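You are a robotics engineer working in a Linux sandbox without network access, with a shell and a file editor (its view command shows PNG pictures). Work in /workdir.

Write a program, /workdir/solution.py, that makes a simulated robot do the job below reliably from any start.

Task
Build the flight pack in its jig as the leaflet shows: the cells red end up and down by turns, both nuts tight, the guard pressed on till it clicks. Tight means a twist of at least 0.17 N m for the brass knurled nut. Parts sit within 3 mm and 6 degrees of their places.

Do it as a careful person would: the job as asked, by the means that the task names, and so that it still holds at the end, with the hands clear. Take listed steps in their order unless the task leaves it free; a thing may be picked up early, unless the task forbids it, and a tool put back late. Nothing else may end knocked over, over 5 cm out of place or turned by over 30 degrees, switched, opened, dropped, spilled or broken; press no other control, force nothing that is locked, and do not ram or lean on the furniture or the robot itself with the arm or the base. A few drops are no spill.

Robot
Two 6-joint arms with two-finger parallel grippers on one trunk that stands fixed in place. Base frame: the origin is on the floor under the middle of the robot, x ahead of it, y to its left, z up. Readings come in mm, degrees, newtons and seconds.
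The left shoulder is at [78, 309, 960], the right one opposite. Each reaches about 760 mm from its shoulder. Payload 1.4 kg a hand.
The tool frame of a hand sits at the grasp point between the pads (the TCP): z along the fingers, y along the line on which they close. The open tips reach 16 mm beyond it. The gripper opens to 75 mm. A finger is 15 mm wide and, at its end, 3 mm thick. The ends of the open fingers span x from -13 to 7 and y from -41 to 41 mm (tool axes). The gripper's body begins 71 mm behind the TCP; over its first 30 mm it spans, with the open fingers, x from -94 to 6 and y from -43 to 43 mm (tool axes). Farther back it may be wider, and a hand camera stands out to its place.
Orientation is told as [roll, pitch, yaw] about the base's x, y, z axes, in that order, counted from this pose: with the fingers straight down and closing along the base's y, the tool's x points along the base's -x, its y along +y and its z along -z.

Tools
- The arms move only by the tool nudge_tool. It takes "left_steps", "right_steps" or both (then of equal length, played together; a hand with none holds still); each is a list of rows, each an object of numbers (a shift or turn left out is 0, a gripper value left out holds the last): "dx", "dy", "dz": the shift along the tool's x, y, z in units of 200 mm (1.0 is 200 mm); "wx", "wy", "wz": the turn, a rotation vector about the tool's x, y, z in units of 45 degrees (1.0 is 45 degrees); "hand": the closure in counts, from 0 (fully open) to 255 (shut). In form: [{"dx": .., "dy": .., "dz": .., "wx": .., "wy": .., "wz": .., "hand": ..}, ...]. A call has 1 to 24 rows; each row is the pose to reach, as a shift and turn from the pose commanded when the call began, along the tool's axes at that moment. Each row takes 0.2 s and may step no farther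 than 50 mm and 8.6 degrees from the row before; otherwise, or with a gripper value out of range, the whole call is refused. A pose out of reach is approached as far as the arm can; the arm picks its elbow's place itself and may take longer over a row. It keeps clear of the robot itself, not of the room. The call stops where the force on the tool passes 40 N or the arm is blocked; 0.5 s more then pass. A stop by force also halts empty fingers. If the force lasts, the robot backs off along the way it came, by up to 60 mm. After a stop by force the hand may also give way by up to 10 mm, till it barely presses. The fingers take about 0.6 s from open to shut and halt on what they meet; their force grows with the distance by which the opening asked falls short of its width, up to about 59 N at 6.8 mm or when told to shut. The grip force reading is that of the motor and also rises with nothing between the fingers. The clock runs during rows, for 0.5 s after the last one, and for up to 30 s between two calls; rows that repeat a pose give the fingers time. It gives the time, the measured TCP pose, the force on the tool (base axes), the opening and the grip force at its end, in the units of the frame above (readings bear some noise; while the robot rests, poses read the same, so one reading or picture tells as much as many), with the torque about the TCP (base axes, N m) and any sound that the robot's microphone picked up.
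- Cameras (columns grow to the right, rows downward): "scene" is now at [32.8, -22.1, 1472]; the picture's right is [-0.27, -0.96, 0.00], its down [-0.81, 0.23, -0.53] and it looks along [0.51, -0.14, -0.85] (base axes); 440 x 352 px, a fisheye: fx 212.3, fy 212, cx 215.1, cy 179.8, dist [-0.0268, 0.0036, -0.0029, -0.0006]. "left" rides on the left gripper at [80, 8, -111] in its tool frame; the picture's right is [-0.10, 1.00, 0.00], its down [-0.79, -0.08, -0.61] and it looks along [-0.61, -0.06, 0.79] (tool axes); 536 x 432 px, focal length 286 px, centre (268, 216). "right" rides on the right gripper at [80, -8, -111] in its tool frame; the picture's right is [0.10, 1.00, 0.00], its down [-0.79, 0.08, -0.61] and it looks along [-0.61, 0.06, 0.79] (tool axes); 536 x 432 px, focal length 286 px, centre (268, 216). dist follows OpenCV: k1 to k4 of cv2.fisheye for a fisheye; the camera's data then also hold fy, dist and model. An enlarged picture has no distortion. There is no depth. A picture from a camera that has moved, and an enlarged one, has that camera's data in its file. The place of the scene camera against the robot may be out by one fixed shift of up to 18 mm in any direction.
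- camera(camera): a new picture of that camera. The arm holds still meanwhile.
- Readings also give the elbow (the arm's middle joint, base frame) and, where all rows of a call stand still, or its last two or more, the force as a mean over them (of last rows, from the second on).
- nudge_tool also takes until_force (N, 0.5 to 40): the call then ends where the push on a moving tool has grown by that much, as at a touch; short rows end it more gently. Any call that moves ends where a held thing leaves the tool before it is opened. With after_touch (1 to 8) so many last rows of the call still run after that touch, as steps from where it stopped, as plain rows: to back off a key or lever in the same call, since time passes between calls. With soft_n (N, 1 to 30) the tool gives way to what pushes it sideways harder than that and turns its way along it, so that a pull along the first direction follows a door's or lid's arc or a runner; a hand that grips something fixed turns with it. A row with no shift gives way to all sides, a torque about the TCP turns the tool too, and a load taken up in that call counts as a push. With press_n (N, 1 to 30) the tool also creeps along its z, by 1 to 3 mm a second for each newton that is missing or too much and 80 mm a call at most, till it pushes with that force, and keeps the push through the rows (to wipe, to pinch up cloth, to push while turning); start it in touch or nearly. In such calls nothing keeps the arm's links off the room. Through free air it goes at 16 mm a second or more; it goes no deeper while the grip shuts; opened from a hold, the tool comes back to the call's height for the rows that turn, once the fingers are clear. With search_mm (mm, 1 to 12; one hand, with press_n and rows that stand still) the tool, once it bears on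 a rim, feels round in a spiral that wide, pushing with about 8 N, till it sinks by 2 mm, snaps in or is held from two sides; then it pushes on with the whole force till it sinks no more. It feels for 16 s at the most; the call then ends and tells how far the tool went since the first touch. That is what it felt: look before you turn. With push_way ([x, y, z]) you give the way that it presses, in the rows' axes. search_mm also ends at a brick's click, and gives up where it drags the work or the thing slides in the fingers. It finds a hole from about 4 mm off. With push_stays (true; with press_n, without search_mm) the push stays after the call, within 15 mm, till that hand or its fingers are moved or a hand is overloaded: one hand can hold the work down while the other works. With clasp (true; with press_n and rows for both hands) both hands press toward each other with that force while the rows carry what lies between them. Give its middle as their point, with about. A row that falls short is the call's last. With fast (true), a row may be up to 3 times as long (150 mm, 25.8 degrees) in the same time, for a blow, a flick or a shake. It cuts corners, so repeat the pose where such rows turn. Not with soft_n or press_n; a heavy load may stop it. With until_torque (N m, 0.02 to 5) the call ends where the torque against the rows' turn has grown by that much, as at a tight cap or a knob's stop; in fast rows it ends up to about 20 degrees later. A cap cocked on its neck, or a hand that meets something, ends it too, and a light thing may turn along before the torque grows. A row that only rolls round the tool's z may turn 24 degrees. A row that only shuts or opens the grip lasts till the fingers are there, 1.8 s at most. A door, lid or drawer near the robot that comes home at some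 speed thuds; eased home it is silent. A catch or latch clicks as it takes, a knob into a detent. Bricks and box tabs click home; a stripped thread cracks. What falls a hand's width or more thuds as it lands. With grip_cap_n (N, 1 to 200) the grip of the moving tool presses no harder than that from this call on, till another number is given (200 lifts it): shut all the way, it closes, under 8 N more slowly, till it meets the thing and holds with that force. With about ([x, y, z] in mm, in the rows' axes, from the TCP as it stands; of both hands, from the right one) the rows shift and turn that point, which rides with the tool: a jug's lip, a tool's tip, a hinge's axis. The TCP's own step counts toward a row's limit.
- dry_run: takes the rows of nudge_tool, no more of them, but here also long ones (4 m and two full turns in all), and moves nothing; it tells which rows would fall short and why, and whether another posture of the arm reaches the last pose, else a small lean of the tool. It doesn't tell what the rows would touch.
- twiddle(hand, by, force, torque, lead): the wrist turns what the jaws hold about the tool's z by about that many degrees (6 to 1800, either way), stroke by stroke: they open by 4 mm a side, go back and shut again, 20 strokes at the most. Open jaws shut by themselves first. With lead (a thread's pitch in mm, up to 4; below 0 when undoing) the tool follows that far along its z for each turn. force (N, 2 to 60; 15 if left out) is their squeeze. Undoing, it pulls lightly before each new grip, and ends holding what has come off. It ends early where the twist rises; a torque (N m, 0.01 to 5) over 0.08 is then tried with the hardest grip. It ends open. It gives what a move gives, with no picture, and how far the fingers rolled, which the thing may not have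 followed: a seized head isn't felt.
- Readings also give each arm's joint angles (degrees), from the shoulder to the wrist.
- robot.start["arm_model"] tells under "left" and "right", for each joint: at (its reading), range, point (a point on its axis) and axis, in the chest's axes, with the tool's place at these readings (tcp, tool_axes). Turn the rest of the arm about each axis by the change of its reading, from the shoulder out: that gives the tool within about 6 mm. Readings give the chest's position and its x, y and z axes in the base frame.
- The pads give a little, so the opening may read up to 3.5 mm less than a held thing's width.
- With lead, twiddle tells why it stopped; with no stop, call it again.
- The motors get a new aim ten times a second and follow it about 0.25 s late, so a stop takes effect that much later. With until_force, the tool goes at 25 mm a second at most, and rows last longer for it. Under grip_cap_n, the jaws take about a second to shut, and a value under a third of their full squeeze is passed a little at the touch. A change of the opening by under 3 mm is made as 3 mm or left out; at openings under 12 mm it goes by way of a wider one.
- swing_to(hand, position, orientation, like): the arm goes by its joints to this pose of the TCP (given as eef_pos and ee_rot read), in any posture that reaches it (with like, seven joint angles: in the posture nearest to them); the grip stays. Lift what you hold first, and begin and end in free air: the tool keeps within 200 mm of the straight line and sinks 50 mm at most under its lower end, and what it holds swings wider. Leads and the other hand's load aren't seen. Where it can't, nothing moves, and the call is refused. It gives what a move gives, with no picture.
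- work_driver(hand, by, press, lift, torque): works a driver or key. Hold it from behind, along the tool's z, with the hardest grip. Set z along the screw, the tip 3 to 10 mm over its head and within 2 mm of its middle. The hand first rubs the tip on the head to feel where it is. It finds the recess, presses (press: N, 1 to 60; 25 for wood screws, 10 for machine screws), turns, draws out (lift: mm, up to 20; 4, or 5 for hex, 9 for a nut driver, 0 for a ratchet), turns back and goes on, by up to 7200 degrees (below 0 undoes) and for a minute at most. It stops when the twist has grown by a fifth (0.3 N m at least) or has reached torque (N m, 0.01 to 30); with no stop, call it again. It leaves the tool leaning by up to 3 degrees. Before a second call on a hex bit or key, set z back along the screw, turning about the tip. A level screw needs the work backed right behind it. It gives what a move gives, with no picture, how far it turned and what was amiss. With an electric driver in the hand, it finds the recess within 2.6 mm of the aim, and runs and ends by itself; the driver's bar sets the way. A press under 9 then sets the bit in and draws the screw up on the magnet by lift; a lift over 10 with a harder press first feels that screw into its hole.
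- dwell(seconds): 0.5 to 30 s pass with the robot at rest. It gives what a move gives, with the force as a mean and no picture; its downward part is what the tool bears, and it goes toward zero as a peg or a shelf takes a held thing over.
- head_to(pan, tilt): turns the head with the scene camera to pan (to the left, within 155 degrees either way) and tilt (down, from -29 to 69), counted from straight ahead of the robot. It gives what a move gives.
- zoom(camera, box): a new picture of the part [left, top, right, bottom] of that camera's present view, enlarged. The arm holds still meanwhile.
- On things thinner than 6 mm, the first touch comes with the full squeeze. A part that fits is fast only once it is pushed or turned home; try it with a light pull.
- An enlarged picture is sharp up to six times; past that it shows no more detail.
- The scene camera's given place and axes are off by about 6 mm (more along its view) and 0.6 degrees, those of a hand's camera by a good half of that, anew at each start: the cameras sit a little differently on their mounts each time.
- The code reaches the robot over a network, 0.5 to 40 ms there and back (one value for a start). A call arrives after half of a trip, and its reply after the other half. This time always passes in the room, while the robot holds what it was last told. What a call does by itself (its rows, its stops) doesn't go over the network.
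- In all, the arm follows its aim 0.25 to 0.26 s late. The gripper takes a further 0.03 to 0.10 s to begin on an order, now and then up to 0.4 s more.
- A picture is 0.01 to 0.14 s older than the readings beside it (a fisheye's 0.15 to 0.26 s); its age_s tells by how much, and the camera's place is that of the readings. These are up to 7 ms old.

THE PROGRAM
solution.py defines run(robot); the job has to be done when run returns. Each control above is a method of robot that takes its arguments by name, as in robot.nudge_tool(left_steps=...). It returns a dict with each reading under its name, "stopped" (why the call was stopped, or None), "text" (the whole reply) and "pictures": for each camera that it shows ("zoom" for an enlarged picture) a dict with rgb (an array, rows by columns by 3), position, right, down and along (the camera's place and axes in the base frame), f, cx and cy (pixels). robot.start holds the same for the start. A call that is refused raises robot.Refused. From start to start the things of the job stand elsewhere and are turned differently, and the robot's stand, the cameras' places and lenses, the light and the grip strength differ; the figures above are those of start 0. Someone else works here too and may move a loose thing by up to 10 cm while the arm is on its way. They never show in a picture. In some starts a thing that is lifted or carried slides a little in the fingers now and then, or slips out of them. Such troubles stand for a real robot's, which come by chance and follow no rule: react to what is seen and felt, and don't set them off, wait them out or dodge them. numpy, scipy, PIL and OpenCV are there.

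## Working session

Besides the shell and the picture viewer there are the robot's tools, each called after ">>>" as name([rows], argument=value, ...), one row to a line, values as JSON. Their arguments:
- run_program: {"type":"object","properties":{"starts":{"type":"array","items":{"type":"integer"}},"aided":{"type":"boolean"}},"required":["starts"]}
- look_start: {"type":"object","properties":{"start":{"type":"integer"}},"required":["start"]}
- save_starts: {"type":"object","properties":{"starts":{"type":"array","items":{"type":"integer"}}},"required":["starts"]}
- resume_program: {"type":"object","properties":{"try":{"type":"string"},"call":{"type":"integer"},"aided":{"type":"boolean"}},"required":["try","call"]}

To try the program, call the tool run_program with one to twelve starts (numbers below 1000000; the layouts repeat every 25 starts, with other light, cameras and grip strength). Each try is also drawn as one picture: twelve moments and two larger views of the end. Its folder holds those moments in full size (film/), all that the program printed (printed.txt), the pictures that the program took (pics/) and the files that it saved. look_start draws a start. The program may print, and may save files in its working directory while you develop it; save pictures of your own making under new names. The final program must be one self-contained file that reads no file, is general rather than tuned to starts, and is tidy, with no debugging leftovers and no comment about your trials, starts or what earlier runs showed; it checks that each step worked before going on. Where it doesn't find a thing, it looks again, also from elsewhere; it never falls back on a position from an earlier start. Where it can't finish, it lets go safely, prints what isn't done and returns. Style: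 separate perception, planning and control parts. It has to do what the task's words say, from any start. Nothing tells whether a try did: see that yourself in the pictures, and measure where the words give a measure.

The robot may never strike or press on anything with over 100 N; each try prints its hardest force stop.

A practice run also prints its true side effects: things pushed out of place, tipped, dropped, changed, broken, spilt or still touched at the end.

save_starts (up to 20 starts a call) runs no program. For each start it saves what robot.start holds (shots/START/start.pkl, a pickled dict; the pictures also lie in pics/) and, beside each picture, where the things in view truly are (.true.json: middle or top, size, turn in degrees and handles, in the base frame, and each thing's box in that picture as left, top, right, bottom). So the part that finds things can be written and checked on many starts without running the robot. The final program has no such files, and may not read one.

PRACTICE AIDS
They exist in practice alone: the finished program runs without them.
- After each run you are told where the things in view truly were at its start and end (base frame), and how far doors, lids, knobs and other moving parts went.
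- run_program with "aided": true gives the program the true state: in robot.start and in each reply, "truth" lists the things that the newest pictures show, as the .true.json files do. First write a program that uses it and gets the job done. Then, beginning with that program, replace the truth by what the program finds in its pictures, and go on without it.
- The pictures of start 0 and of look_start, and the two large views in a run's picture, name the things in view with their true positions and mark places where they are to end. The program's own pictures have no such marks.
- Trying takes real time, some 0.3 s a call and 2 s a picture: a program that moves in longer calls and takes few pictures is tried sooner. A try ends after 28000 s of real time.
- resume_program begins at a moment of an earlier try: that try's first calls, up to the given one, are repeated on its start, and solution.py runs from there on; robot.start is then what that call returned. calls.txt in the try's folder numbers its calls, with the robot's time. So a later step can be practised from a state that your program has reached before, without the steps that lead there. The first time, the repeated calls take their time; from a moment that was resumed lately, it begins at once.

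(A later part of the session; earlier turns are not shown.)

```bash
cd /workdir; cat src/a_base.py src/b_shapes.py src/c_colours.py src/d_parts.py
```

```text
"""Builds the flight pack in its jig.

The file has four parts: geometry (poses, shapes of the parts), perception (finding the parts and
fitting their shapes to the pictures), planning (reach, clearance, grasps) and control (the arms
and the assembly steps). Lengths are in mm, angles in radians unless a name says degrees.
"""
import itertools
import re
from contextlib import suppress
from functools import partial

import cv2
import numpy as np
from scipy.linalg import block_diag
from scipy.optimize import linprog
from scipy.spatial import ConvexHull
from scipy.spatial.transform import Rotation

cv2.setNumThreads(1)

# ======================================================================================
# Geometry
# ======================================================================================

DEG = np.pi / 180
UP = np.array([0.0, 0.0, 1.0])
FINGERS_DOWN = np.diag([-1.0, 1.0, -1.0])


def unit(v):
    v = np.asarray(v, float)
    return v / np.maximum(np.linalg.norm(v, axis=-1, keepdims=True), 1e-12)


def rot(vector):
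    return Rotation.from_rotvec(vector).as_matrix()


def rotvec(matrix):
    return Rotation.from_matrix(matrix).as_rotvec()


def pose(position=(0, 0, 0), axes=None):
    out = np.eye(4)
    out[:3, 3] = position
    if axes is not None:
        out[:3, :3] = axes
    return out


def flat_pose(x, y, z, yaw=0.0):
    return pose((x, y, z), rot(UP * yaw))


def inverse(t):
    return pose(-t[:3, :3].T @ t[:3, 3], t[:3, :3].T)


def apply(t, points):
    return np.asarray(points, float) @ t[:3, :3].T + t[:3, 3]


def shifted(t, shift):
    return pose(t[:3, 3] + shift, t[:3, :3])


def nudged(t, twist):
    """The pose after a small shift and turn along its own axes."""
    return t @ pose(twist[:3], rot(twist[3:]))


def twist_between(a, b):
    d = inverse(a) @ b
    return np.r_[d[:3, 3], rotvec(d[:3, :3])]


def displaced(tool, error):
    """A pose shifted, and turned about its own origin, along the base axes."""
    return pose(tool[:3, 3] + error[:3], rot(error[3:]) @ tool[:3, :3])


def displacement(a, b):
    return np.r_[b[:3, 3] - a[:3, 3], rotvec(b[:3, :3] @ a[:3, :3].T)]


def blend(a, b, share):
    turn = rotvec(a[:3, :3].T @ b[:3, :3])
    return pose(a[:3, 3] + share * (b[:3, 3] - a[:3, 3]), a[:3, :3] @ rot(turn * share))


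def yaw_of(t):
    return np.arctan2(t[1, 0], t[0, 0])


def tilt_of(t):
    return np.arccos(np.clip(t[2, 2], -1, 1))


def wrap(angle, period=2 * np.pi):
    return (angle + period / 2) % period - period / 2


def orthonormal(matrix):
    u, _, vt = np.linalg.svd(matrix)
    return u @ vt


def levelled(axes):
    """The axes after the least turn that sets one of them upright."""
    k = np.argmax(np.abs(axes[2]))
    nearest = axes[:, k] * np.sign(axes[2, k])
    return rot(unit(np.cross(nearest, UP)) * np.arccos(min(nearest[2], 1))) @ axes


def spread(shift, turn_deg):
    """Standard deviations of a pose along its own axes."""
    return np.r_[np.broadcast_to(shift, 3), np.broadcast_to(turn_deg, 3) * DEG].astype(float)


def lying_spread(freedom, t):
    """A spread given for an upright body, along the axes of one that may lie on its side."""
    return np.sqrt(freedom.reshape(2, 3) ** 2 @ levelled(t[:3, :3]) ** 2).ravel()


class Frame:
    """A pose that may ride on another frame; its home is where it is known to belong there."""

    def __init__(self, local, parent=None):
        self.local, self.parent, self.home = local, parent, None

    @property
    def world(self):
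        return self.local if self.parent is None else self.parent.world @ self.local

    def chain(self):
        return [self] + (self.parent.chain() if self.parent else [])

    def attach(self, parent):
        world = self.world
        self.parent, self.home = parent, None
        self.local = world if parent is None else inverse(parent.world) @ world


class Prism:
    """An upright box (half sizes hx, hy, corner radius r) or cylinder (radius r alone)."""

    def __init__(self, material, z0, z1, x=0.0, y=0.0, hx=None, hy=None, r=0.0, rims='tb', sides=True):
        self.material, self.z0, self.z1, self.x, self.y, self.r = material, z0, z1, x, y, r
        self.round = hx is None
        self.hx, self.hy = (r, r) if self.round else (hx, hy)
        self.rims, self.sides = rims, sides

    def outline(self, step):
        """Points and tangents along the outline, without the rounded corners of a box."""
        if self.round:
            count = max(12, int(round(2 * np.pi * self.r / step / 4)) * 4)
            a = (np.arange(count) + 0.5) * 2 * np.pi / count
            return self.r * np.c_[np.cos(a), np.sin(a)] + (self.x, self.y), np.c_[-np.sin(a), np.cos(a)]
        points, tangents = [], []
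        for axis, half, other in ((0, self.hx, self.hy), (1, self.hy, self.hx)):
            along = stations(self.r - half, half - self.r, step)
            for side in (-other, other):
                p = np.c_[along, np.full(len(along), side)]
                points.append(p if axis == 0 else p[:, ::-1])
                tangents.append(np.tile(np.eye(2)[axis], (len(along), 1)))
        return np.vstack(points) + (self.x, self.y), np.vstack(tangents)

    def skin(self, step):
        """Points spread over the surface."""
        x, y, z = (np.linspace(low, high, int((high - low) / step) + 2)
                   for low, high in ((-self.hx, self.hx), (-self.hy, self.hy), (self.z0, self.z1)))
        if self.round:
            rim, face = self.outline(step)[0], np.array(box_points(x, y))
            face = face[np.hypot(*face.T) < self.r]
        else:
            rim = np.array(box_points(x, y[[0, -1]]) + box_points(x[[0, -1]], y)) + (self.x, self.y)
            face = np.array(box_points(x[1:-1], y[1:-1])).reshape(-1, 2)
        rings = [(rim, height) for height in z] + [(face + (self.x, self.y), height) for height in z[[0, -1]]]
        return np.vstack([np.c_[xy, np.full(len(xy), height)] for xy, height in rings])

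    def uprights(self):
        """Centres of the upright roundings, whose silhouettes depend on the view."""
        if self.round:
            return [(self.x, self.y, 0, 0)]
        return [(self.x + i * (self.hx - self.r), self.y + j * (self.hy - self.r), i, j)
                for i in (-1, 1) for j in (-1, 1)]


def box_points(*spans):
    return list(itertools.product(*spans))


def stations(low, high, step):
    """Evenly spread positions between two ends; short stretches get them closer together."""
    length = high - low
    if length < 0.8:
        return np.zeros(0)
    count = int(round(max(length / (2 * step), min(length / step * 1.4, 8), 1)))
    return low + length * (np.arange(count) + 0.5) / count


def prism_table(prisms):
    return np.array([[p.x, p.y, p.hx, p.hy, p.z0, p.z1, p.round] for p in prisms], float).reshape(-1, 7)


def slab(origin, inverse_dir, low, high):
    a, b = (low - origin) * inverse_dir, (high - origin) * inverse_dir
    return np.minimum(a, b), np.maximum(a, b)


def prism_spans(table, origin, dirs):
    """Where rays enter and leave each prism, and through which face (0 x, 1 y, 2 end)."""
    x, y, hx, hy, z0, z1, is_round = table.T
    dx, dy, dz = dirs.T[:, :, None]
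    x_in, x_out = slab(origin[0], 1 / dx, x - hx, x + hx)
    y_in, y_out = slab(origin[1], 1 / dy, y - hy, y + hy)
    k = is_round > 0
    if k.any():
        ox, oy = origin[0] - x[k], origin[1] - y[k]
        a, b = dx * dx + dy * dy, dx * ox + dy * oy
        disc = b * b - a * (ox * ox + oy * oy - hx[k] ** 2)
        root = np.where(disc > 0, np.sqrt(np.abs(disc)), -1.0)
        x_in[:, k], x_out[:, k] = (-b - root) / a, (-b + root) / a
        y_in[:, k], y_out[:, k] = -np.inf, np.inf
    z_in, z_out = slab(origin[2], 1 / dz, z0, z1)
    t_in = np.maximum(np.maximum(x_in, y_in), z_in)
    t_out = np.minimum(np.minimum(x_out, y_out), z_out)
    return t_in, t_out, 2 * (t_in == z_in) + (t_in == y_in), 2 * (t_out == z_out) + (t_out == y_out)


class Shape:
    """Solid prisms; the holes pierce the first of them, the marks are painted on."""

    def __init__(self, solids, holes=(), marks=(), step=2.5):
        self.solids, self.holes, self.marks = list(solids), list(holes), list(marks)
        drawn = self.solids + self.marks
        self.table, self.hole_table = prism_table(drawn), prism_table(self.holes)
        self.materials = np.array([MATERIALS.index(p.material) for p in drawn])
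        t = self.table
        self.low = np.r_[(t[:, :2] - t[:, 2:4]).min(0), t[:, 4].min()]
        self.high = np.r_[(t[:, :2] + t[:, 2:4]).max(0), t[:, 5].max()]
        self.corners = np.array(box_points(*zip(self.low, self.high)))
        points, tangents, self.upright = [], [], []
        for p in drawn + self.holes:
            xy, tangent = p.outline(step)
            for z in [z for z, rim in ((p.z1, 't'), (p.z0, 'b')) if rim in p.rims]:
                points.append(np.c_[xy, np.full(len(xy), z)])
                tangents.append(np.c_[tangent, np.zeros(len(xy))])
            if p.sides:
                self.upright += [(*u, p.r, z) for u in p.uprights() for z in stations(p.z0, p.z1, step)]
        self.points, self.tangents = np.vstack(points), np.vstack(tangents)
        self.upright = np.array(self.upright).reshape(-1, 6)
        self.skin = np.vstack([p.skin(max(step, 4.0)) for p in self.solids])
        self.centre = (self.low + self.high) / 2

    def edges(self, eye):
        """Points and tangents of the edges for an eye at that place; the last item tells which count."""
        x, y, i, j, r, z = np.tile(self.upright, (2, 1)).T
        side = np.repeat([1, -1], len(self.upright))
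        dx, dy = eye[0] - x, eye[1] - y
        a = np.arctan2(dy, dx) + side * np.arccos(np.clip(r / np.maximum(np.hypot(dx, dy), 1e-6), 0, 1))
        outer = (np.cos(a) * i >= 0) & (np.sin(a) * j >= 0)
        points = np.vstack([self.points, np.c_[x + r * np.cos(a), y + r * np.sin(a), z]])
        tangents = np.vstack([self.tangents, np.tile(UP, (len(x), 1))])
        return points, tangents, np.r_[np.ones(len(self.points), bool), outer]

    def cast(self, origin, dirs):
        """Distance, material, face number and flatness of the first surface along each ray."""
        t_in, t_out, face, _ = prism_spans(self.table, origin, dirs)
        rows = np.arange(len(dirs))
        if self.holes:
            h_in, h_out, _, h_face = prism_spans(self.hole_table, origin, dirs)
            inside = (h_in <= t_in[:, :1] + 0.01) & (t_in[:, :1] < h_out)
            which, through = inside.argmax(1), inside.any(1)
            t_in[:, 0] = np.where(through, h_out[rows, which], t_in[:, 0])
            face[:, 0] = np.where(through, h_face[rows, which] + 4, face[:, 0])
        t_in[(t_in >= t_out - 0.005) | (t_in < 0)] = np.inf
        first = t_in.argmin(1)
        face = face[rows, first]
        return t_in[rows, first], self.materials[first], first * 8 + face, face % 4 >= 2


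class Hull:
    """A convex piece of the gripper; its edges are those of its silhouette."""

    def __init__(self, points, step=1.5):
        self.corners = np.array(points, float)
        hull = ConvexHull(self.corners)
        self.planes = np.unique(hull.equations.round(5), axis=0)
        self.low, self.high = self.corners.min(0), self.corners.max(0)
        rows = []
        for i, j in itertools.combinations(range(len(points)), 2):
            faces = [k for k, face in enumerate(hull.simplices) if i in face and j in face]
            if len(faces) == 2:
                a, b = self.corners[[i, j]]
                rows += [np.r_[a + unit(b - a) * s, unit(b - a), hull.equations[faces].ravel()]
                         for s in stations(0, np.linalg.norm(b - a), step)]
        self.points, self.tangents, self.face_a, self.face_b = np.split(np.array(rows), [3, 6, 10], axis=1)

    def edges(self, eye):
        return self.points, self.tangents, (self.face_a @ np.r_[eye, 1]) * (self.face_b @ np.r_[eye, 1]) < 0

    def cast(self, origin, dirs):
        slope = dirs @ self.planes[:, :3].T
        t = -(self.planes[:, :3] @ origin + self.planes[:, 3]) / np.where(slope == 0, 1e-12, slope)
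        t_in = np.where(slope < 0, t, -np.inf).max(1)
        t_out = np.where(slope >= 0, t, np.inf).min(1)
        zeros = np.zeros(len(dirs), int)
        return np.where((t_in < t_out) & (t_in > 0), t_in, np.inf), zeros + MATERIALS.index('robot'), zeros, zeros > 0


class Body(Frame):
    def __init__(self, name, shape, local, parent=None):
        super().__init__(local, parent)
        self.name, self.shape = name, shape

    @property
    def centre(self):
        return apply(self.world, self.shape.centre)

    @property
    def outline(self):
        return apply(self.world, self.shape.corners)

    @property
    def skin(self):
        return apply(self.world, self.shape.skin)

    def lies_on(self, other):
        planes = ConvexHull(other.outline[:, :2], qhull_options='QJ').equations
        over = self.skin[(self.skin[:, :2] @ planes[:, :2].T + planes[:, 2]).max(1) < 0]
        return len(over) > 0 and over[:, 2].min() > other.outline[:, 2].min() + 3


# Colour of each material on a level and on an upright face, in a picture where the table top reads 200.
COLOURS = dict(
    table=((200, 200, 200), (150, 150, 150)), robot=((24, 24, 24), (24, 24, 24)), black=((43, 45, 50), (19, 20, 21)),
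    grey=((108, 114, 124), (50, 50, 52)), white=((190, 190, 190), (135, 137, 136)),
    steel=((148, 146, 143), (106, 105, 106)), wood=((184, 168, 132), (102, 89, 63)), red=((166, 34, 29), (104, 21, 18)),
    orange=((206, 98, 34), (105, 44, 13)), green=((32, 99, 42), (18, 55, 24)), yellow=((201, 169, 41), (132, 106, 12)),
    copper=((160, 118, 38), (100, 72, 24)), gold=((95, 72, 26), (70, 52, 20)), blue=((79, 98, 121), (40, 50, 63)),
    teal=((32, 118, 100), (30, 84, 69)), brass=((146, 104, 31), (122, 92, 34)))
MATERIALS = list(COLOURS)

POSTS = (-75.0, 75.0)
POCKETS = [(i - 2.5) * 21.5 for i in range(6)]
RACK_HOLES = box_points((-52.0, 0.0, 52.0), (-28.0, 28.0))
CONNECTOR_X = 26.0
POST_TOP = 93.0


def bar(material, height):
    return Prism(material, 0, height, hx=84, hy=13.5, r=3)


def post_holes(radius, height):
    return [Prism(None, 0, height, x=x, r=radius, sides=False) for x in POSTS]


def patch(material, z, **outline):
    return Prism(material, z - 0.1, z + 0.05, rims='t', sides=False, **outline)


# Each shape has its long axis along x, its red end toward -x and its underside at z = 0.
SHAPES = dict(
    jig=Shape([Prism('grey', 5.5, 14.5, hx=94, hy=24, r=4), Prism('wood', 0, 5.5, hx=109.8, hy=34)],
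              [Prism(None, 5.5, 14.5, hx=84.6, hy=14.1, sides=False)],
              [patch('red', 14.55, x=-90, hx=3.9, hy=20), Prism('red', 5.8, 14.1, x=-79, y=-24, hx=13, hy=0.1)]),
    rack=Shape([Prism('wood', 0, 19.6, hx=74, hy=48)],
               [Prism(None, 4, 19.6, x=x, y=y, r=10.1, rims='t', sides=False) for x, y in RACK_HOLES], step=4),
    stand=Shape([Prism('wood', 0, 3.4, hx=62, hy=20)] + [Prism('wood', 3.4, 13.4, x=x, hx=3.9, hy=17.9)
                                                         for x in (-50, 50)], step=4),
    shell=Shape([bar('black', 23.9)] + [Prism(m, 23.9, 54.5, x=x, r=4.45) for m, x in zip(('red', 'steel'), POSTS)]
                + [Prism('steel', 54.5, POST_TOP, x=x, r=2.5, rims='') for x in POSTS],
                [Prism(None, 4, 23.9, x=x, r=9.56, rims='t', sides=False) for x in POCKETS],
                [Prism(('red', 'white')[i % 2], 11.6, 22, x=x, y=y, hx=6.1, hy=0.1)
                 for i, x in enumerate(POCKETS) for y in (-13.5, 13.5)]
                + [patch('gold', 4.05, x=x, r=4.9) for x in POCKETS]),
    cell=Shape([Prism('teal', 0, 52.7, r=9), Prism('red', 52.7, 63.9, r=9, rims='t'),
                Prism('steel', 63.9, 65, r=4.4, rims='t', sides=False)],
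               marks=[Prism('steel', -0.05, 0.1, r=7.2, rims='b', sides=False)]),
    spacer=Shape([bar('orange', 9.8)],
                 [Prism(None, 0, 9.8, x=x, r=9.74, sides=False) for x in POCKETS] + post_holes(2.83, 9.8)),
    board=Shape([bar('green', 1.8), Prism('yellow', 1.8, 12, x=CONNECTOR_X, hx=10.5, hy=6.6, r=1.5, rims='b'),
                 Prism('yellow', 12, 19.4, x=CONNECTOR_X, hx=7.8, hy=4, r=1.5, rims='t')], post_holes(2.87, 1.8),
                [patch('copper', 1.8, x=x, y=-9.3, hx=17.1, hy=1.7) for x in (-43, 0, 43)]),
    cover=Shape([bar('blue', 9.7)],
                post_holes(2.72, 9.7) + [Prism(None, 0, 9.7, x=CONNECTOR_X, hx=11.64, hy=7.64, sides=False)]),
    nut=Shape([Prism('brass', 4.5, 12.5, r=11.5, rims='b'), Prism('brass', 4.5, 13, r=11, rims='t', sides=False),
               Prism('brass', 0, 4.5, r=6.5, rims='b', sides=False)],
              marks=[patch('black', 13, r=2.8), Prism('black', -0.05, 0.1, r=2.8, rims='b', sides=False)], step=1.2),
    guard=Shape([Prism('red', 0, 14.1, hx=10.4, hy=6.6, r=2)],
                [Prism(None, 0, 12, hx=8.4, hy=4.6, rims='b', sides=False)], step=1.5),
    leaflet=Shape([Prism('table', 0, 290, y=5, hx=220, hy=5)], step=14))

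# How many times a shape looks the same in a full turn about its z; 0 for a round one.
SYMMETRY = dict(jig=1, rack=2, stand=2, shell=1, cell=0, spacer=2, board=1, cover=1, nut=0, guard=2)


def resting(name, turn):
    """The pose of a shape that is turned over like that and lies on the plane z = 0, its middle over the origin."""
    shape, axes = SHAPES[name], rot(np.array(turn) * DEG)
    middle = axes @ shape.centre
    return pose((-middle[0], -middle[1], -(shape.corners @ axes.T)[:, 2].min()), axes)


UPRIGHT, OVER, SIDEWAYS, ENDWAYS = (0, 0, 0), (180, 0, 0), (90, 0, 0), (0, 90, 0)
RESTS = dict(shell=[UPRIGHT], spacer=[UPRIGHT], board=[UPRIGHT], cover=[UPRIGHT], cell=[UPRIGHT, OVER, SIDEWAYS],
             nut=[UPRIGHT, OVER, SIDEWAYS], guard=[UPRIGHT, OVER, SIDEWAYS, ENDWAYS])
STOCK = dict(shell=1, board=1, spacer=1, cover=1, cell=6, nut=2, guard=1)


def distinct_yaws(name, rest, step_deg):
    """Turns about the vertical that give a resting shape all its different looks."""
    count = SYMMETRY[name] if rest in (UPRIGHT, OVER) else 1
    return np.arange(0, 360 / count if count else 1, step_deg) * DEG


class Slot:
    """Where a kind of part goes on its base, how far above that it first meets the base, the play that it has
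    there, and the height from which it is brought down."""

    def __init__(self, name, local, entry, play, rise):
        self.name, self.local, self.entry, self.play, self.rise = name, local, entry, play, rise


COVER_TOP = 81.0
THREAD_LENGTH, THREAD_PITCH = 4.7, 0.8
SHELL_SLOT = Slot('shell', pose((0, 0, 6)), 9, 0.6, 28)
CELL_SLOTS = [Slot('cell', pose((x, 0, 4)) @ resting('cell', rest), 19.9, 0.55, 76)
              for first, rest in ((0, UPRIGHT), (1, OVER)) for x in POCKETS[first::2]]
PLATE_SLOTS = [Slot(name, pose((0, 0, level)), POST_TOP - level, 1.0, POST_TOP - level + 18)
               for name, level in (('spacer', 55), ('board', 69), ('cover', 71))]
NUT_SLOTS = [Slot('nut', pose((x, 0, COVER_TOP + THREAD_LENGTH)), POST_TOP - COVER_TOP - THREAD_LENGTH, 1.0, 26)
             for x in POSTS]
GUARD_SLOT = Slot('guard', pose((CONNECTOR_X, 0, COVER_TOP)), 7.4, 0.6, 26)
SLOTS = [SHELL_SLOT, *CELL_SLOTS, *PLATE_SLOTS, *NUT_SLOTS, GUARD_SLOT]
ON_TABLE = Slot('table', np.eye(4), 0, 3.0, 30)


def finger_piece(sections, sign):
    """Sections give z, the front and back x, and the thickness at front and back."""
    return Hull([(x, sign * t, z) for z, front, back, thick, thin in sections
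                 for x, t in ((front, 0), (front, thick), (back, 0), (back, thin))])


FINGER_SECTIONS = [(16, 6.2, -5.8, 2.7, 2.2), (-12.8, 7.8, -26.5, 6.4, 2.5), (-42, 8.6, -46, 17.7, 5),
                   (-68, 9.3, -100, 27.8, 14)]
FINGER_HULLS = {sign: [finger_piece(FINGER_SECTIONS[k:k + 2], sign) for k in range(3)] for sign in (-1, 1)}
PALM_HULLS = [
    Hull(box_points((-96, 10), (-46, 46), (-105, -67))),
    Hull(box_points((-80, -8), (-36, 36), (-200, -105))),
    Hull([(x, y, z) for x, z in ((64, -92), (100, -120), (82, -146), (0, -130), (0, -110)) for y in (-30, 30)])]
```

```bash
cd /workdir; cat src/e_fit.py src/f_find.py
```

```text
# ======================================================================================
# Perception
# ======================================================================================

TABLE_Z = 740.0
DARK = 14.0
PALETTE = np.array(list(COLOURS.values()), np.float32)
TO_TONE = np.array([[0.3, 0.5, 0.2], [1, -1, 0], [-0.5, -0.5, 1]], np.float32)


def tone(rgb):
    """Logarithmic brightness and two colour ratios."""
    return np.log(np.maximum(rgb, 0) + DARK) @ TO_TONE.T


def likeness(seen, expected):
    """How well tones match, from 0 to 1; shade changes brightness and weakens colour."""
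    colour = expected[..., 1:]
    strength = np.linalg.norm(colour, axis=-1)
    way = colour / np.maximum(strength, 1e-3)[..., None]
    miss = seen[..., 1:] - colour
    along = (miss * way).sum(-1)
    across = (miss * miss).sum(-1) - along * along
    cost = (((seen[..., 0] - expected[..., 0]) / 0.55) ** 2 + (along / (0.13 + 0.28 * strength)) ** 2
            + across / (0.11 + 0.09 * strength) ** 2)
    return 1 / (1 + cost / 3) ** 2


def table_colour(rgb):
    """The commonest bright, nearly neutral colour of a picture."""
    pixels = rgb[::4, ::4].reshape(-1, 3).astype(np.float32)
    t = tone(pixels)
    keep = (t[:, 0] > np.percentile(t[:, 0], 60)) & (np.abs(t[:, 1]) < 0.3) & (np.abs(t[:, 2]) < 0.3)
    return np.median(pixels[keep], axis=0) if keep.sum() > 50 else np.full(3, 170.0, np.float32)


def camera_pose(picture):
    return pose(picture['position'], orthonormal(np.array([picture[k] for k in ('right', 'down', 'along')]).T))


class View:
    """A white-balanced picture and the frame of its camera."""

    def __init__(self, picture, camera):
        self.camera, self.f = camera, picture['f']
        self.centre = np.array([picture['cx'], picture['cy']]) - 0.5
        self.size = np.array(picture['rgb'].shape[1::-1])
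        self.raw = picture['rgb']
        self.balance(table_colour(self.raw))

    def balance(self, white):
        self.rgb = self.raw.astype(np.float32) * (200 / np.asarray(white, np.float32))

    def project(self, points):
        local = apply(inverse(self.camera.world), points)
        return self.centre + self.f * local[..., :2] / np.maximum(local[..., 2:], 1.0)

    def rays(self, pixels):
        flat = (pixels - self.centre) / self.f
        return unit(np.concatenate([flat, np.ones_like(flat[..., :1])], -1) @ self.camera.world[:3, :3].T)

    def at_height(self, pixels, z):
        eye, rays = self.camera.world[:3, 3], self.rays(np.asarray(pixels, float))
        return eye + rays * (z - eye[2]) / rays[..., 2:]

    def inside(self, pixels, border):
        return ((pixels > border) & (pixels < self.size - 1 - border)).all(-1)

    def sample(self, pixels, image=None):
        return cv2.remap(self.rgb if image is None else image, pixels.astype(np.float32), None, cv2.INTER_LINEAR,
                         borderMode=cv2.BORDER_REPLICATE)


def cast(bodies, eye, rays):
    """The first surface along each ray: distance, material, face, flatness and body number."""
    depth = np.where(rays[:, 2] < -0.01, (TABLE_Z - eye[2]) / np.minimum(rays[:, 2], -0.01), 1e4)
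    material, face = np.zeros(len(rays), int), np.zeros(len(rays), int)
    level, owner = np.ones(len(rays), bool), np.full(len(rays), -1)
    for number, body in enumerate(bodies):
        back = inverse(body.world)
        origin, dirs = apply(back, eye), rays @ back[:3, :3].T + 1e-9
        near, far = slab(origin, 1 / dirs, body.shape.low, body.shape.high)
        near, far = near.max(1), far.min(1)
        k = np.flatnonzero((near < far) & (near < depth) & (far > 0))
        if len(k):
            t, m, f, flat = body.shape.cast(origin, dirs[k])
            won = t < depth[k]
            k = k[won]
            depth[k], material[k], face[k], level[k] = t[won], m[won], f[won] + 1000 * (number + 1), flat[won]
            owner[k] = number
    return depth, material, face, level, owner


class Edges:
    """The visible edge points of some bodies in one view, with the colours expected on both sides."""

    def __init__(self, view, targets, bodies):
        self.view, self.targets = view, targets
        eye = view.camera.world[:3, 3]
        points, tangents, owner, index = [], [], [], []
        for number, body in enumerate(targets):
            p, t, counts = body.shape.edges(apply(inverse(body.world), eye))
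            points.append(apply(body.world, p[counts]))
            tangents.append(t[counts] @ body.world[:3, :3].T)
            owner.append(np.full(counts.sum(), number))
            index.append(np.flatnonzero(counts))
        self.points, tangents = np.vstack(points), np.vstack(tangents)
        self.owner, self.index = np.concatenate(owner), np.concatenate(index)
        self.pixels = view.project(self.points)
        along = view.project(self.points + tangents * 0.1) - self.pixels
        self.normals = unit(along)[:, ::-1] * (1, -1)
        self.length = np.linalg.norm(along, axis=1) * 10
        self.keep(view.inside(self.pixels, 4))
        distance = np.linalg.norm(self.points - eye, axis=1)
        self.keep(cast(bodies, eye, unit(self.points - eye))[0] > distance - 0.5)
        offsets = np.array([-2.6, -0.7, 0.7, 2.6])
        beside = self.pixels[:, None] + self.normals[:, None] * offsets[:, None]
        _, material, face, level, _ = (a.reshape(-1, 4) for a in cast(bodies, eye, view.rays(beside).reshape(-1, 3)))
        self.material, self.level = material[:, [0, 3]], level[:, [0, 3]]
        self.tones = tone(PALETTE[self.material, 1 - self.level])
        contrast = np.linalg.norm(self.tones[:, 1] - self.tones[:, 0], axis=1)
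        kind = material * 2 + level
        clean = (kind[:, 0] == kind[:, 1]) & (kind[:, 2] == kind[:, 3])
        crease = self.material[:, 0] == self.material[:, 1]
        self.weight = np.where(clean, 1, 0.15) * np.where(crease, 0.5, 1) * np.clip(self.length, 0.2, 1)
        by_robot = (self.material == MATERIALS.index('robot')).any(1)
        of_robot = np.array([isinstance(body.shape, Hull) for body in targets])[self.owner]
        self.keep((contrast > 0.12) & (face[:, 1] != face[:, 2]) & (of_robot | ~by_robot))

    def keep(self, mask):
        for name, value in list(vars(self).items()):
            if isinstance(value, np.ndarray):
                setattr(self, name, value[mask])

    def __len__(self):
        return len(self.points)

    def scores(self, before, after, tones):
        """How much a step between two tones looks like the expected edge, from 0 to 1."""
        step, wanted = after - before, tones[..., 1, :] - tones[..., 0, :]
        size = np.linalg.norm(step, axis=-1) + 1e-6
        cosine = (step * wanted).sum(-1) / (size * np.linalg.norm(wanted, axis=-1))
        a, b = likeness(before, tones[..., 0, :]), likeness(after, tones[..., 1, :])
        match = np.sqrt(np.maximum(a, b) * (0.1 + 0.9 * np.minimum(a, b)))
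        return match * np.clip(0.45 + 0.55 * cosine, 0.05, 1) * size / (size + 0.15)

    def search(self, reach):
        """Edge candidates along each normal: their offsets in pixels and their scores."""
        steps = np.arange(-reach - 4, reach + 4.01, 0.5)
        line = self.pixels[:, None] + self.normals[:, None] * steps[:, None]
        sideways = (self.normals[:, ::-1] * (1, -1))[:, None]
        rgb = sum(self.view.sample(line + sideways * k) for k in (-1.2, 0, 1.2)) / 3
        tones = tone(rgb)
        n = len(steps)
        before = (tones[:, 2:n - 14] + tones[:, 4:n - 12]) / 2
        after = (tones[:, 12:n - 4] + tones[:, 14:n - 2]) / 2
        slope = 2 * (rgb[:, 8:n - 6] - rgb[:, 6:n - 8]) + 2 * (rgb[:, 9:n - 5] - rgb[:, 5:n - 9]) \
            + (rgb[:, 10:n - 4] - rgb[:, 4:n - 10])
        slope = np.linalg.norm(slope, axis=-1)
        left, middle, right = slope[:, :-2], slope[:, 1:-1], slope[:, 2:]
        peak = (middle >= left) & (middle > right) & (middle > 18)
        score = np.where(peak, self.scores(before, after, self.tones[:, None]), 0)
        offset = steps[8:n - 8] + 0.25 * (right - left) / np.maximum(2 * middle - left - right, 1e-6)
        best = np.argsort(-score, axis=1)[:, :4]
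        self.score = np.take_along_axis(score, best, 1)
        self.offset = np.where(self.score > 0, np.take_along_axis(offset, best, 1), 1e3)

    def pull(self):
        """Pixels that each point moves along its normal for each mm of shift in the world."""
        camera = self.view.camera.world
        local = apply(inverse(camera), self.points)
        slant = (self.normals * local[:, :2]).sum(1) / local[:, 2]
        return (np.c_[self.normals, -slant] * self.view.f / local[:, 2:]) @ camera[:3, :3].T

    def jacobian(self, frames):
        pull = self.pull()
        out = np.zeros((len(self), 6 * len(frames)))
        for k, frame in enumerate(frames):
            sign = np.array([float(frame in body.chain()) for body in self.targets])[self.owner]
            sign -= frame in self.view.camera.chain()
            world = frame.world
            moment = np.cross(self.points - world[:3, 3], pull)
            out[:, 6 * k:6 * k + 6] = sign[:, None] * np.c_[pull @ world[:3, :3], moment @ world[:3, :3]]
        return out

    def choose(self, predicted, width):
        """The likeliest candidate of each point: its offset and the trust in it."""
        fit = self.score / (1 + ((self.offset - predicted[:, None]) / width) ** 2) ** 2
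        best = fit.argmax(1)[:, None]
        return np.take_along_axis(self.offset, best, 1)[:, 0], np.take_along_axis(fit, best, 1)[:, 0]

    def best_shift(self, reach):
        """The shift of all points in the picture, up to so many pixels, that suits the edges best."""
        stride = max(1.5, reach / 14)
        tones = tone(cv2.GaussianBlur(self.view.rgb, (0, 0), 0.5 * stride))
        k = np.linspace(0, len(self) - 1, min(len(self), 260)).astype(int)
        grid = np.arange(-reach, reach + 0.1, stride)
        shifts = np.stack(np.meshgrid(grid, grid), -1).reshape(-1, 2)
        spots, gap = self.pixels[k, None] + shifts, self.normals[k, None] * (1 + 0.6 * stride)
        score = self.scores(self.view.sample(spots - gap, tones), self.view.sample(spots + gap, tones),
                            self.tones[k, None])
        ways = (np.arctan2(*self.normals[k].T) // (np.pi / 4)).astype(int) % 4
        total = (1 / np.sqrt(np.bincount(ways)[ways])) @ score
        return shifts[np.argmax(total * (1 - 0.1 * (shifts ** 2).sum(1) / reach ** 2))]


class Fit:
    """Moves the free frames, within their spreads, till the bodies' edges lie on those in the views."""

    NOISE = 1.0

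    def __init__(self, views, targets, bodies, free):
        self.views, self.targets, self.bodies = views, targets, bodies
        self.frames = list(free)
        self.prior = [frame.local if frame.home is None else frame.home for frame in self.frames]
        self.stiffness = np.diag(1 / np.concatenate([free[frame] for frame in self.frames]) ** 2)
        self.information = self.stiffness
        self.edges = []

    def move(self, step):
        for k, frame in enumerate(self.frames):
            frame.local = nudged(frame.local, step[6 * k:6 * k + 6])

    def solve(self, jacobian, offset, weight):
        strain = np.concatenate([twist_between(p, f.local) for p, f in zip(self.prior, self.frames)])
        weighted = jacobian.T * (weight / self.NOISE ** 2)
        self.information = weighted @ jacobian + self.stiffness
        return np.linalg.solve(self.information, weighted @ offset - self.stiffness @ strain)

    def coarse(self, reach_mm, targets=None, views=None):
        """Brings the targets near their place in each view by a plain search in the picture."""
        rows, offsets = [], []
        for view in views or self.views:
            edges = Edges(view, targets or self.targets, self.bodies)
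            if len(edges) > 12:
                scale = np.median(np.linalg.norm(edges.pull(), axis=1))
                rows.append(edges.jacobian(self.frames))
                offsets.append(edges.normals @ edges.best_shift(min(reach_mm * scale, 120)))
        if rows:
            offset = np.concatenate(offsets)
            self.move(self.solve(np.vstack(rows), offset, np.full(len(offset), 2 / len(offset))))
        return self

    def refine(self, *reaches):
        """One round of edge search for each reach in pixels."""
        for reach in reaches:
            self.edges = [e for e in (Edges(view, self.targets, self.bodies) for view in self.views) if len(e)]
            if not self.edges:
                break
            for edges in self.edges:
                edges.search(reach)
            blocks = [edges.jacobian(self.frames) for edges in self.edges]
            jacobian, weight = np.vstack(blocks), np.concatenate([e.weight for e in self.edges])
            step = np.zeros(jacobian.shape[1])
            for width in np.geomspace(reach, max(0.9, reach / 6), 7):
                chosen = [e.choose(block @ step, width) for e, block in zip(self.edges, blocks)]
                offset, trust = (np.concatenate(c) for c in zip(*chosen))
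                step = self.solve(jacobian, offset, weight * trust / max(1, width / 2) ** 2)
            for edges, block in zip(self.edges, blocks):
                edges.found, edges.trust = edges.choose(block @ step, 1.5)
                edges.miss = edges.found - block @ step
            self.move(step)
        return self

    def support(self, body, views=None):
        """The share of a body's visible edge that was found where the fit has it, and its point count."""
        found = total = 0.0
        for edges in self.edges:
            if views is None or edges.view in views:
                mine = edges.owner == self.targets.index(body)
                found += edges.weight[mine] @ (edges.trust[mine] > 0.16)
                total += edges.weight[mine].sum()
        return found / max(total, 1e-6), total

    def covariance(self, frame):
        k = 6 * self.frames.index(frame)
        return np.linalg.inv(self.information)[k:k + 6, k:k + 6]


SORTED_MATERIALS = ('table', 'black', 'grey', 'wood', 'red', 'orange', 'green', 'yellow', 'blue', 'teal', 'brass')
LOOKALIKES = dict(brass=('wood', 'gold', 'copper', 'yellow', 'orange'), red=('orange',), blue=('grey',),
                  green=('teal',), teal=('green',), black=('grey',))


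def image_grid(view, stride):
    columns, rows = (np.arange(0, size, stride) + (stride - 1) / 2 for size in view.size // stride * stride)
    return np.stack(np.meshgrid(columns, rows), -1)


class Map:
    """Where each material shows in some views, as seen from above; what known bodies explain is left out."""

    CELL = 2.0

    def __init__(self, views):
        self.views = views
        self.xy = np.stack(np.meshgrid(np.arange(280, 790, self.CELL), np.arange(-620, 620, self.CELL),
                                       indexing='ij'), -1)
        palette = tone(np.array([COLOURS[name][0] for name in SORTED_MATERIALS], np.float32))
        self.chances, self.layers = [], {}
        for view in views:
            chance = likeness(tone(view.sample(image_grid(view, 2)))[:, :, None], palette) ** 2
            self.chances.append(chance / (chance.sum(-1, keepdims=True) + 0.003))

    def explain(self, bodies):
        self.layers = {}
        for view, chance in zip(self.views, self.chances):
            rays = view.rays(image_grid(view, 2)).reshape(-1, 3)
            _, material, _, _, owner = cast(bodies, view.camera.world[:3, 3], rays)
            material = np.where(owner >= 0, material, -1).reshape(chance.shape[:2])
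            for k, name in enumerate(SORTED_MATERIALS):
                explained = np.isin(material, [MATERIALS.index(m) for m in (name, 'robot', *LOOKALIKES.get(name, ()))])
                chance[..., k] *= cv2.dilate(explained.astype(np.uint8), np.ones((3, 3))) == 0

    def brightness(self, points):
        light = np.full(points.shape[:2], np.nan)
        for view in self.views:
            pixels = view.project(points)
            light = np.where(view.inside(pixels, 0), tone(view.sample(pixels))[..., 0], light)
        return light

    def front_edge(self, start):
        """The x at which the table's bright top ends, from a start on it toward the robot."""
        x, y = np.arange(-60, -300, -3.0), np.arange(-300, 301, 6.0)
        light = self.brightness(start + np.array(box_points(x, y, [0])).reshape(len(x), -1, 3))
        light = np.percentile(np.nan_to_num(light), 80, axis=1)
        return start[0] + x[np.argmax(np.r_[light[:-1] < np.median(light[:20]) - 0.2, True])]

    def dark_line(self, start, way, across, length, turns, slides):
        """The nearest marked dark line on the table from a start; it runs square to the way, give or take the turns."""
        along, lines = np.arange(-length / 2, length / 2, 6.0), []
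        for turn, slide in itertools.product(turns, slides):
            axes = rot(UP * (way + turn))
            points = start + np.array(box_points(across, along + slide, [0])) @ axes.T
            light = self.brightness(points.reshape(len(across), -1, 3))
            dip = np.nan_to_num(np.clip(np.minimum(light[:-8], light[8:]) - light[4:-4], -0.05, 0.15)).mean(1)
            lines += [(d, a, pose(start + axes @ (a, slide, 0), axes)) for d, a in zip(dip, across[4:-4])]
        strongest = max(line[0] for line in lines)
        nearest = min(a for d, a, _ in lines if d >= 0.6 * strongest)
        return max((line for line in lines if line[1] <= nearest + 8), key=lambda line: line[0])[2]

    def layer(self, name, height):
        if (name, height) not in self.layers:
            points = np.dstack([self.xy, np.full(self.xy.shape[:2], TABLE_Z + height)])
            out = np.zeros(self.xy.shape[:2], np.float32)
            for view, chance in zip(self.views, self.chances):
                pixels = view.project(points)
                plane = np.ascontiguousarray(chance[..., SORTED_MATERIALS.index(name)])
                out = np.maximum(out, view.sample((pixels - 0.5) / 2, plane) * view.inside(pixels, 0))
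            self.layers[name, height] = out
        return self.layers[name, height]

    def stencils(self, shape, rest):
        """Weights for each material and height of a shape seen from above, with a margin that counts against it."""
        half = int(np.linalg.norm(apply(rest, shape.corners)[:, :2], axis=1).max() / self.CELL) + 5
        line = np.arange(-half, half + 1) * self.CELL
        spots = np.stack(np.meshgrid(line, line, [0.0], indexing='ij'), -1).reshape(-1, 3)
        eye, back = UP * 5000, inverse(rest)
        depth, material, _, _ = shape.cast(apply(back, eye), unit(spots - eye) @ back[:3, :3].T + 1e-9)
        hit = np.isfinite(depth).reshape(len(line), -1)
        height = np.round((5000 - np.minimum(depth, 5000)) / 5).reshape(hit.shape) * 5
        masks = {}
        for name in SORTED_MATERIALS:
            mine = hit & (material.reshape(hit.shape) == MATERIALS.index(name))
            for z in np.unique(height[mine]):
                if (mine & (height == z)).sum() >= min(10, hit.sum() / 4):
                    masks[name, z] = (mine & (height == z)).astype(np.float32)
        if shape is SHAPES['cell'] and abs(rest[2, 2]) > 0.5:
            for name, z in (('teal', 8), ('teal', 26), ('teal', 44), ('red', 58)):
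                masks[name, round(apply(rest, UP * z)[2])] = hit.astype(np.float32)
        total = sum(np.sqrt(mask.sum()) for mask in masks.values())
        out = {key: mask / np.sqrt(mask.sum()) / total for key, mask in masks.items()}
        main = max(masks, key=lambda key: masks[key].sum())
        margin = (cv2.dilate(masks[main], np.ones((7, 7))) > 0) & (cv2.dilate(masks[main], np.ones((3, 3))) == 0)
        margin &= ~hit | (material.reshape(hit.shape) != MATERIALS.index(main[0]))
        out[main] = out[main] - 0.6 * margin / max(margin.sum(), 1)
        return out

    def candidates(self, shape, rest, yaws, count):
        """The likeliest places of a shape that rests in that way, with their scores."""
        stencils = self.stencils(shape, rest)
        best, best_yaw = np.full(self.xy.shape[:2], -1.0), np.zeros(self.xy.shape[:2])
        for yaw in yaws:
            score = 0
            for key, stencil in stencils.items():
                middle = (len(stencil) - 1) / 2
                turn = cv2.getRotationMatrix2D((middle, middle), yaw / DEG, 1)
                turned = cv2.warpAffine(stencil.astype(np.float32), turn, stencil.shape)
                score = score + cv2.filter2D(self.layer(*key), -1, turned, borderType=cv2.BORDER_CONSTANT)
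            best_yaw[score > best] = yaw
            best = np.maximum(best, score)
        found = []
        for _ in range(count):
            at = np.unravel_index(best.argmax(), best.shape)
            if best[at] < 0.08:
                break
            found.append((best[at], flat_pose(*self.xy[at], TABLE_Z, best_yaw[at]) @ rest))
            best[np.linalg.norm(self.xy - self.xy[at], axis=-1) < 14] = -1
        return found


def agreement(body, views, bodies):
    """How well the colours inside a body's outline match it, from 0 to 1; each material has a say."""
    match, materials = [], []
    for view in views:
        corners = view.project(body.outline)
        low, high = np.maximum(corners.min(0), 0), np.minimum(corners.max(0), view.size - 1)
        if (high - low).min() > 3:
            stride = max(1.0, np.sqrt(np.prod(high - low) / 5000))
            grid = np.stack(np.meshgrid(*(np.arange(a, b, stride) for a, b in zip(low, high))), -1)
            _, material, _, level, owner = cast(bodies, view.camera.world[:3, 3], view.rays(grid).reshape(-1, 3))
            expected = PALETTE[material, 1 - level]
            mine = owner == bodies.index(body)
            match.append(likeness(tone(view.sample(grid)).reshape(-1, 3), tone(expected))[mine])
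            materials.append(material[mine])
    if not sum(map(len, match)):
        return 0.0
    match, materials = np.concatenate(match), np.concatenate(materials)
    return float(np.average(match, weights=np.bincount(materials)[materials] ** -0.5))
```

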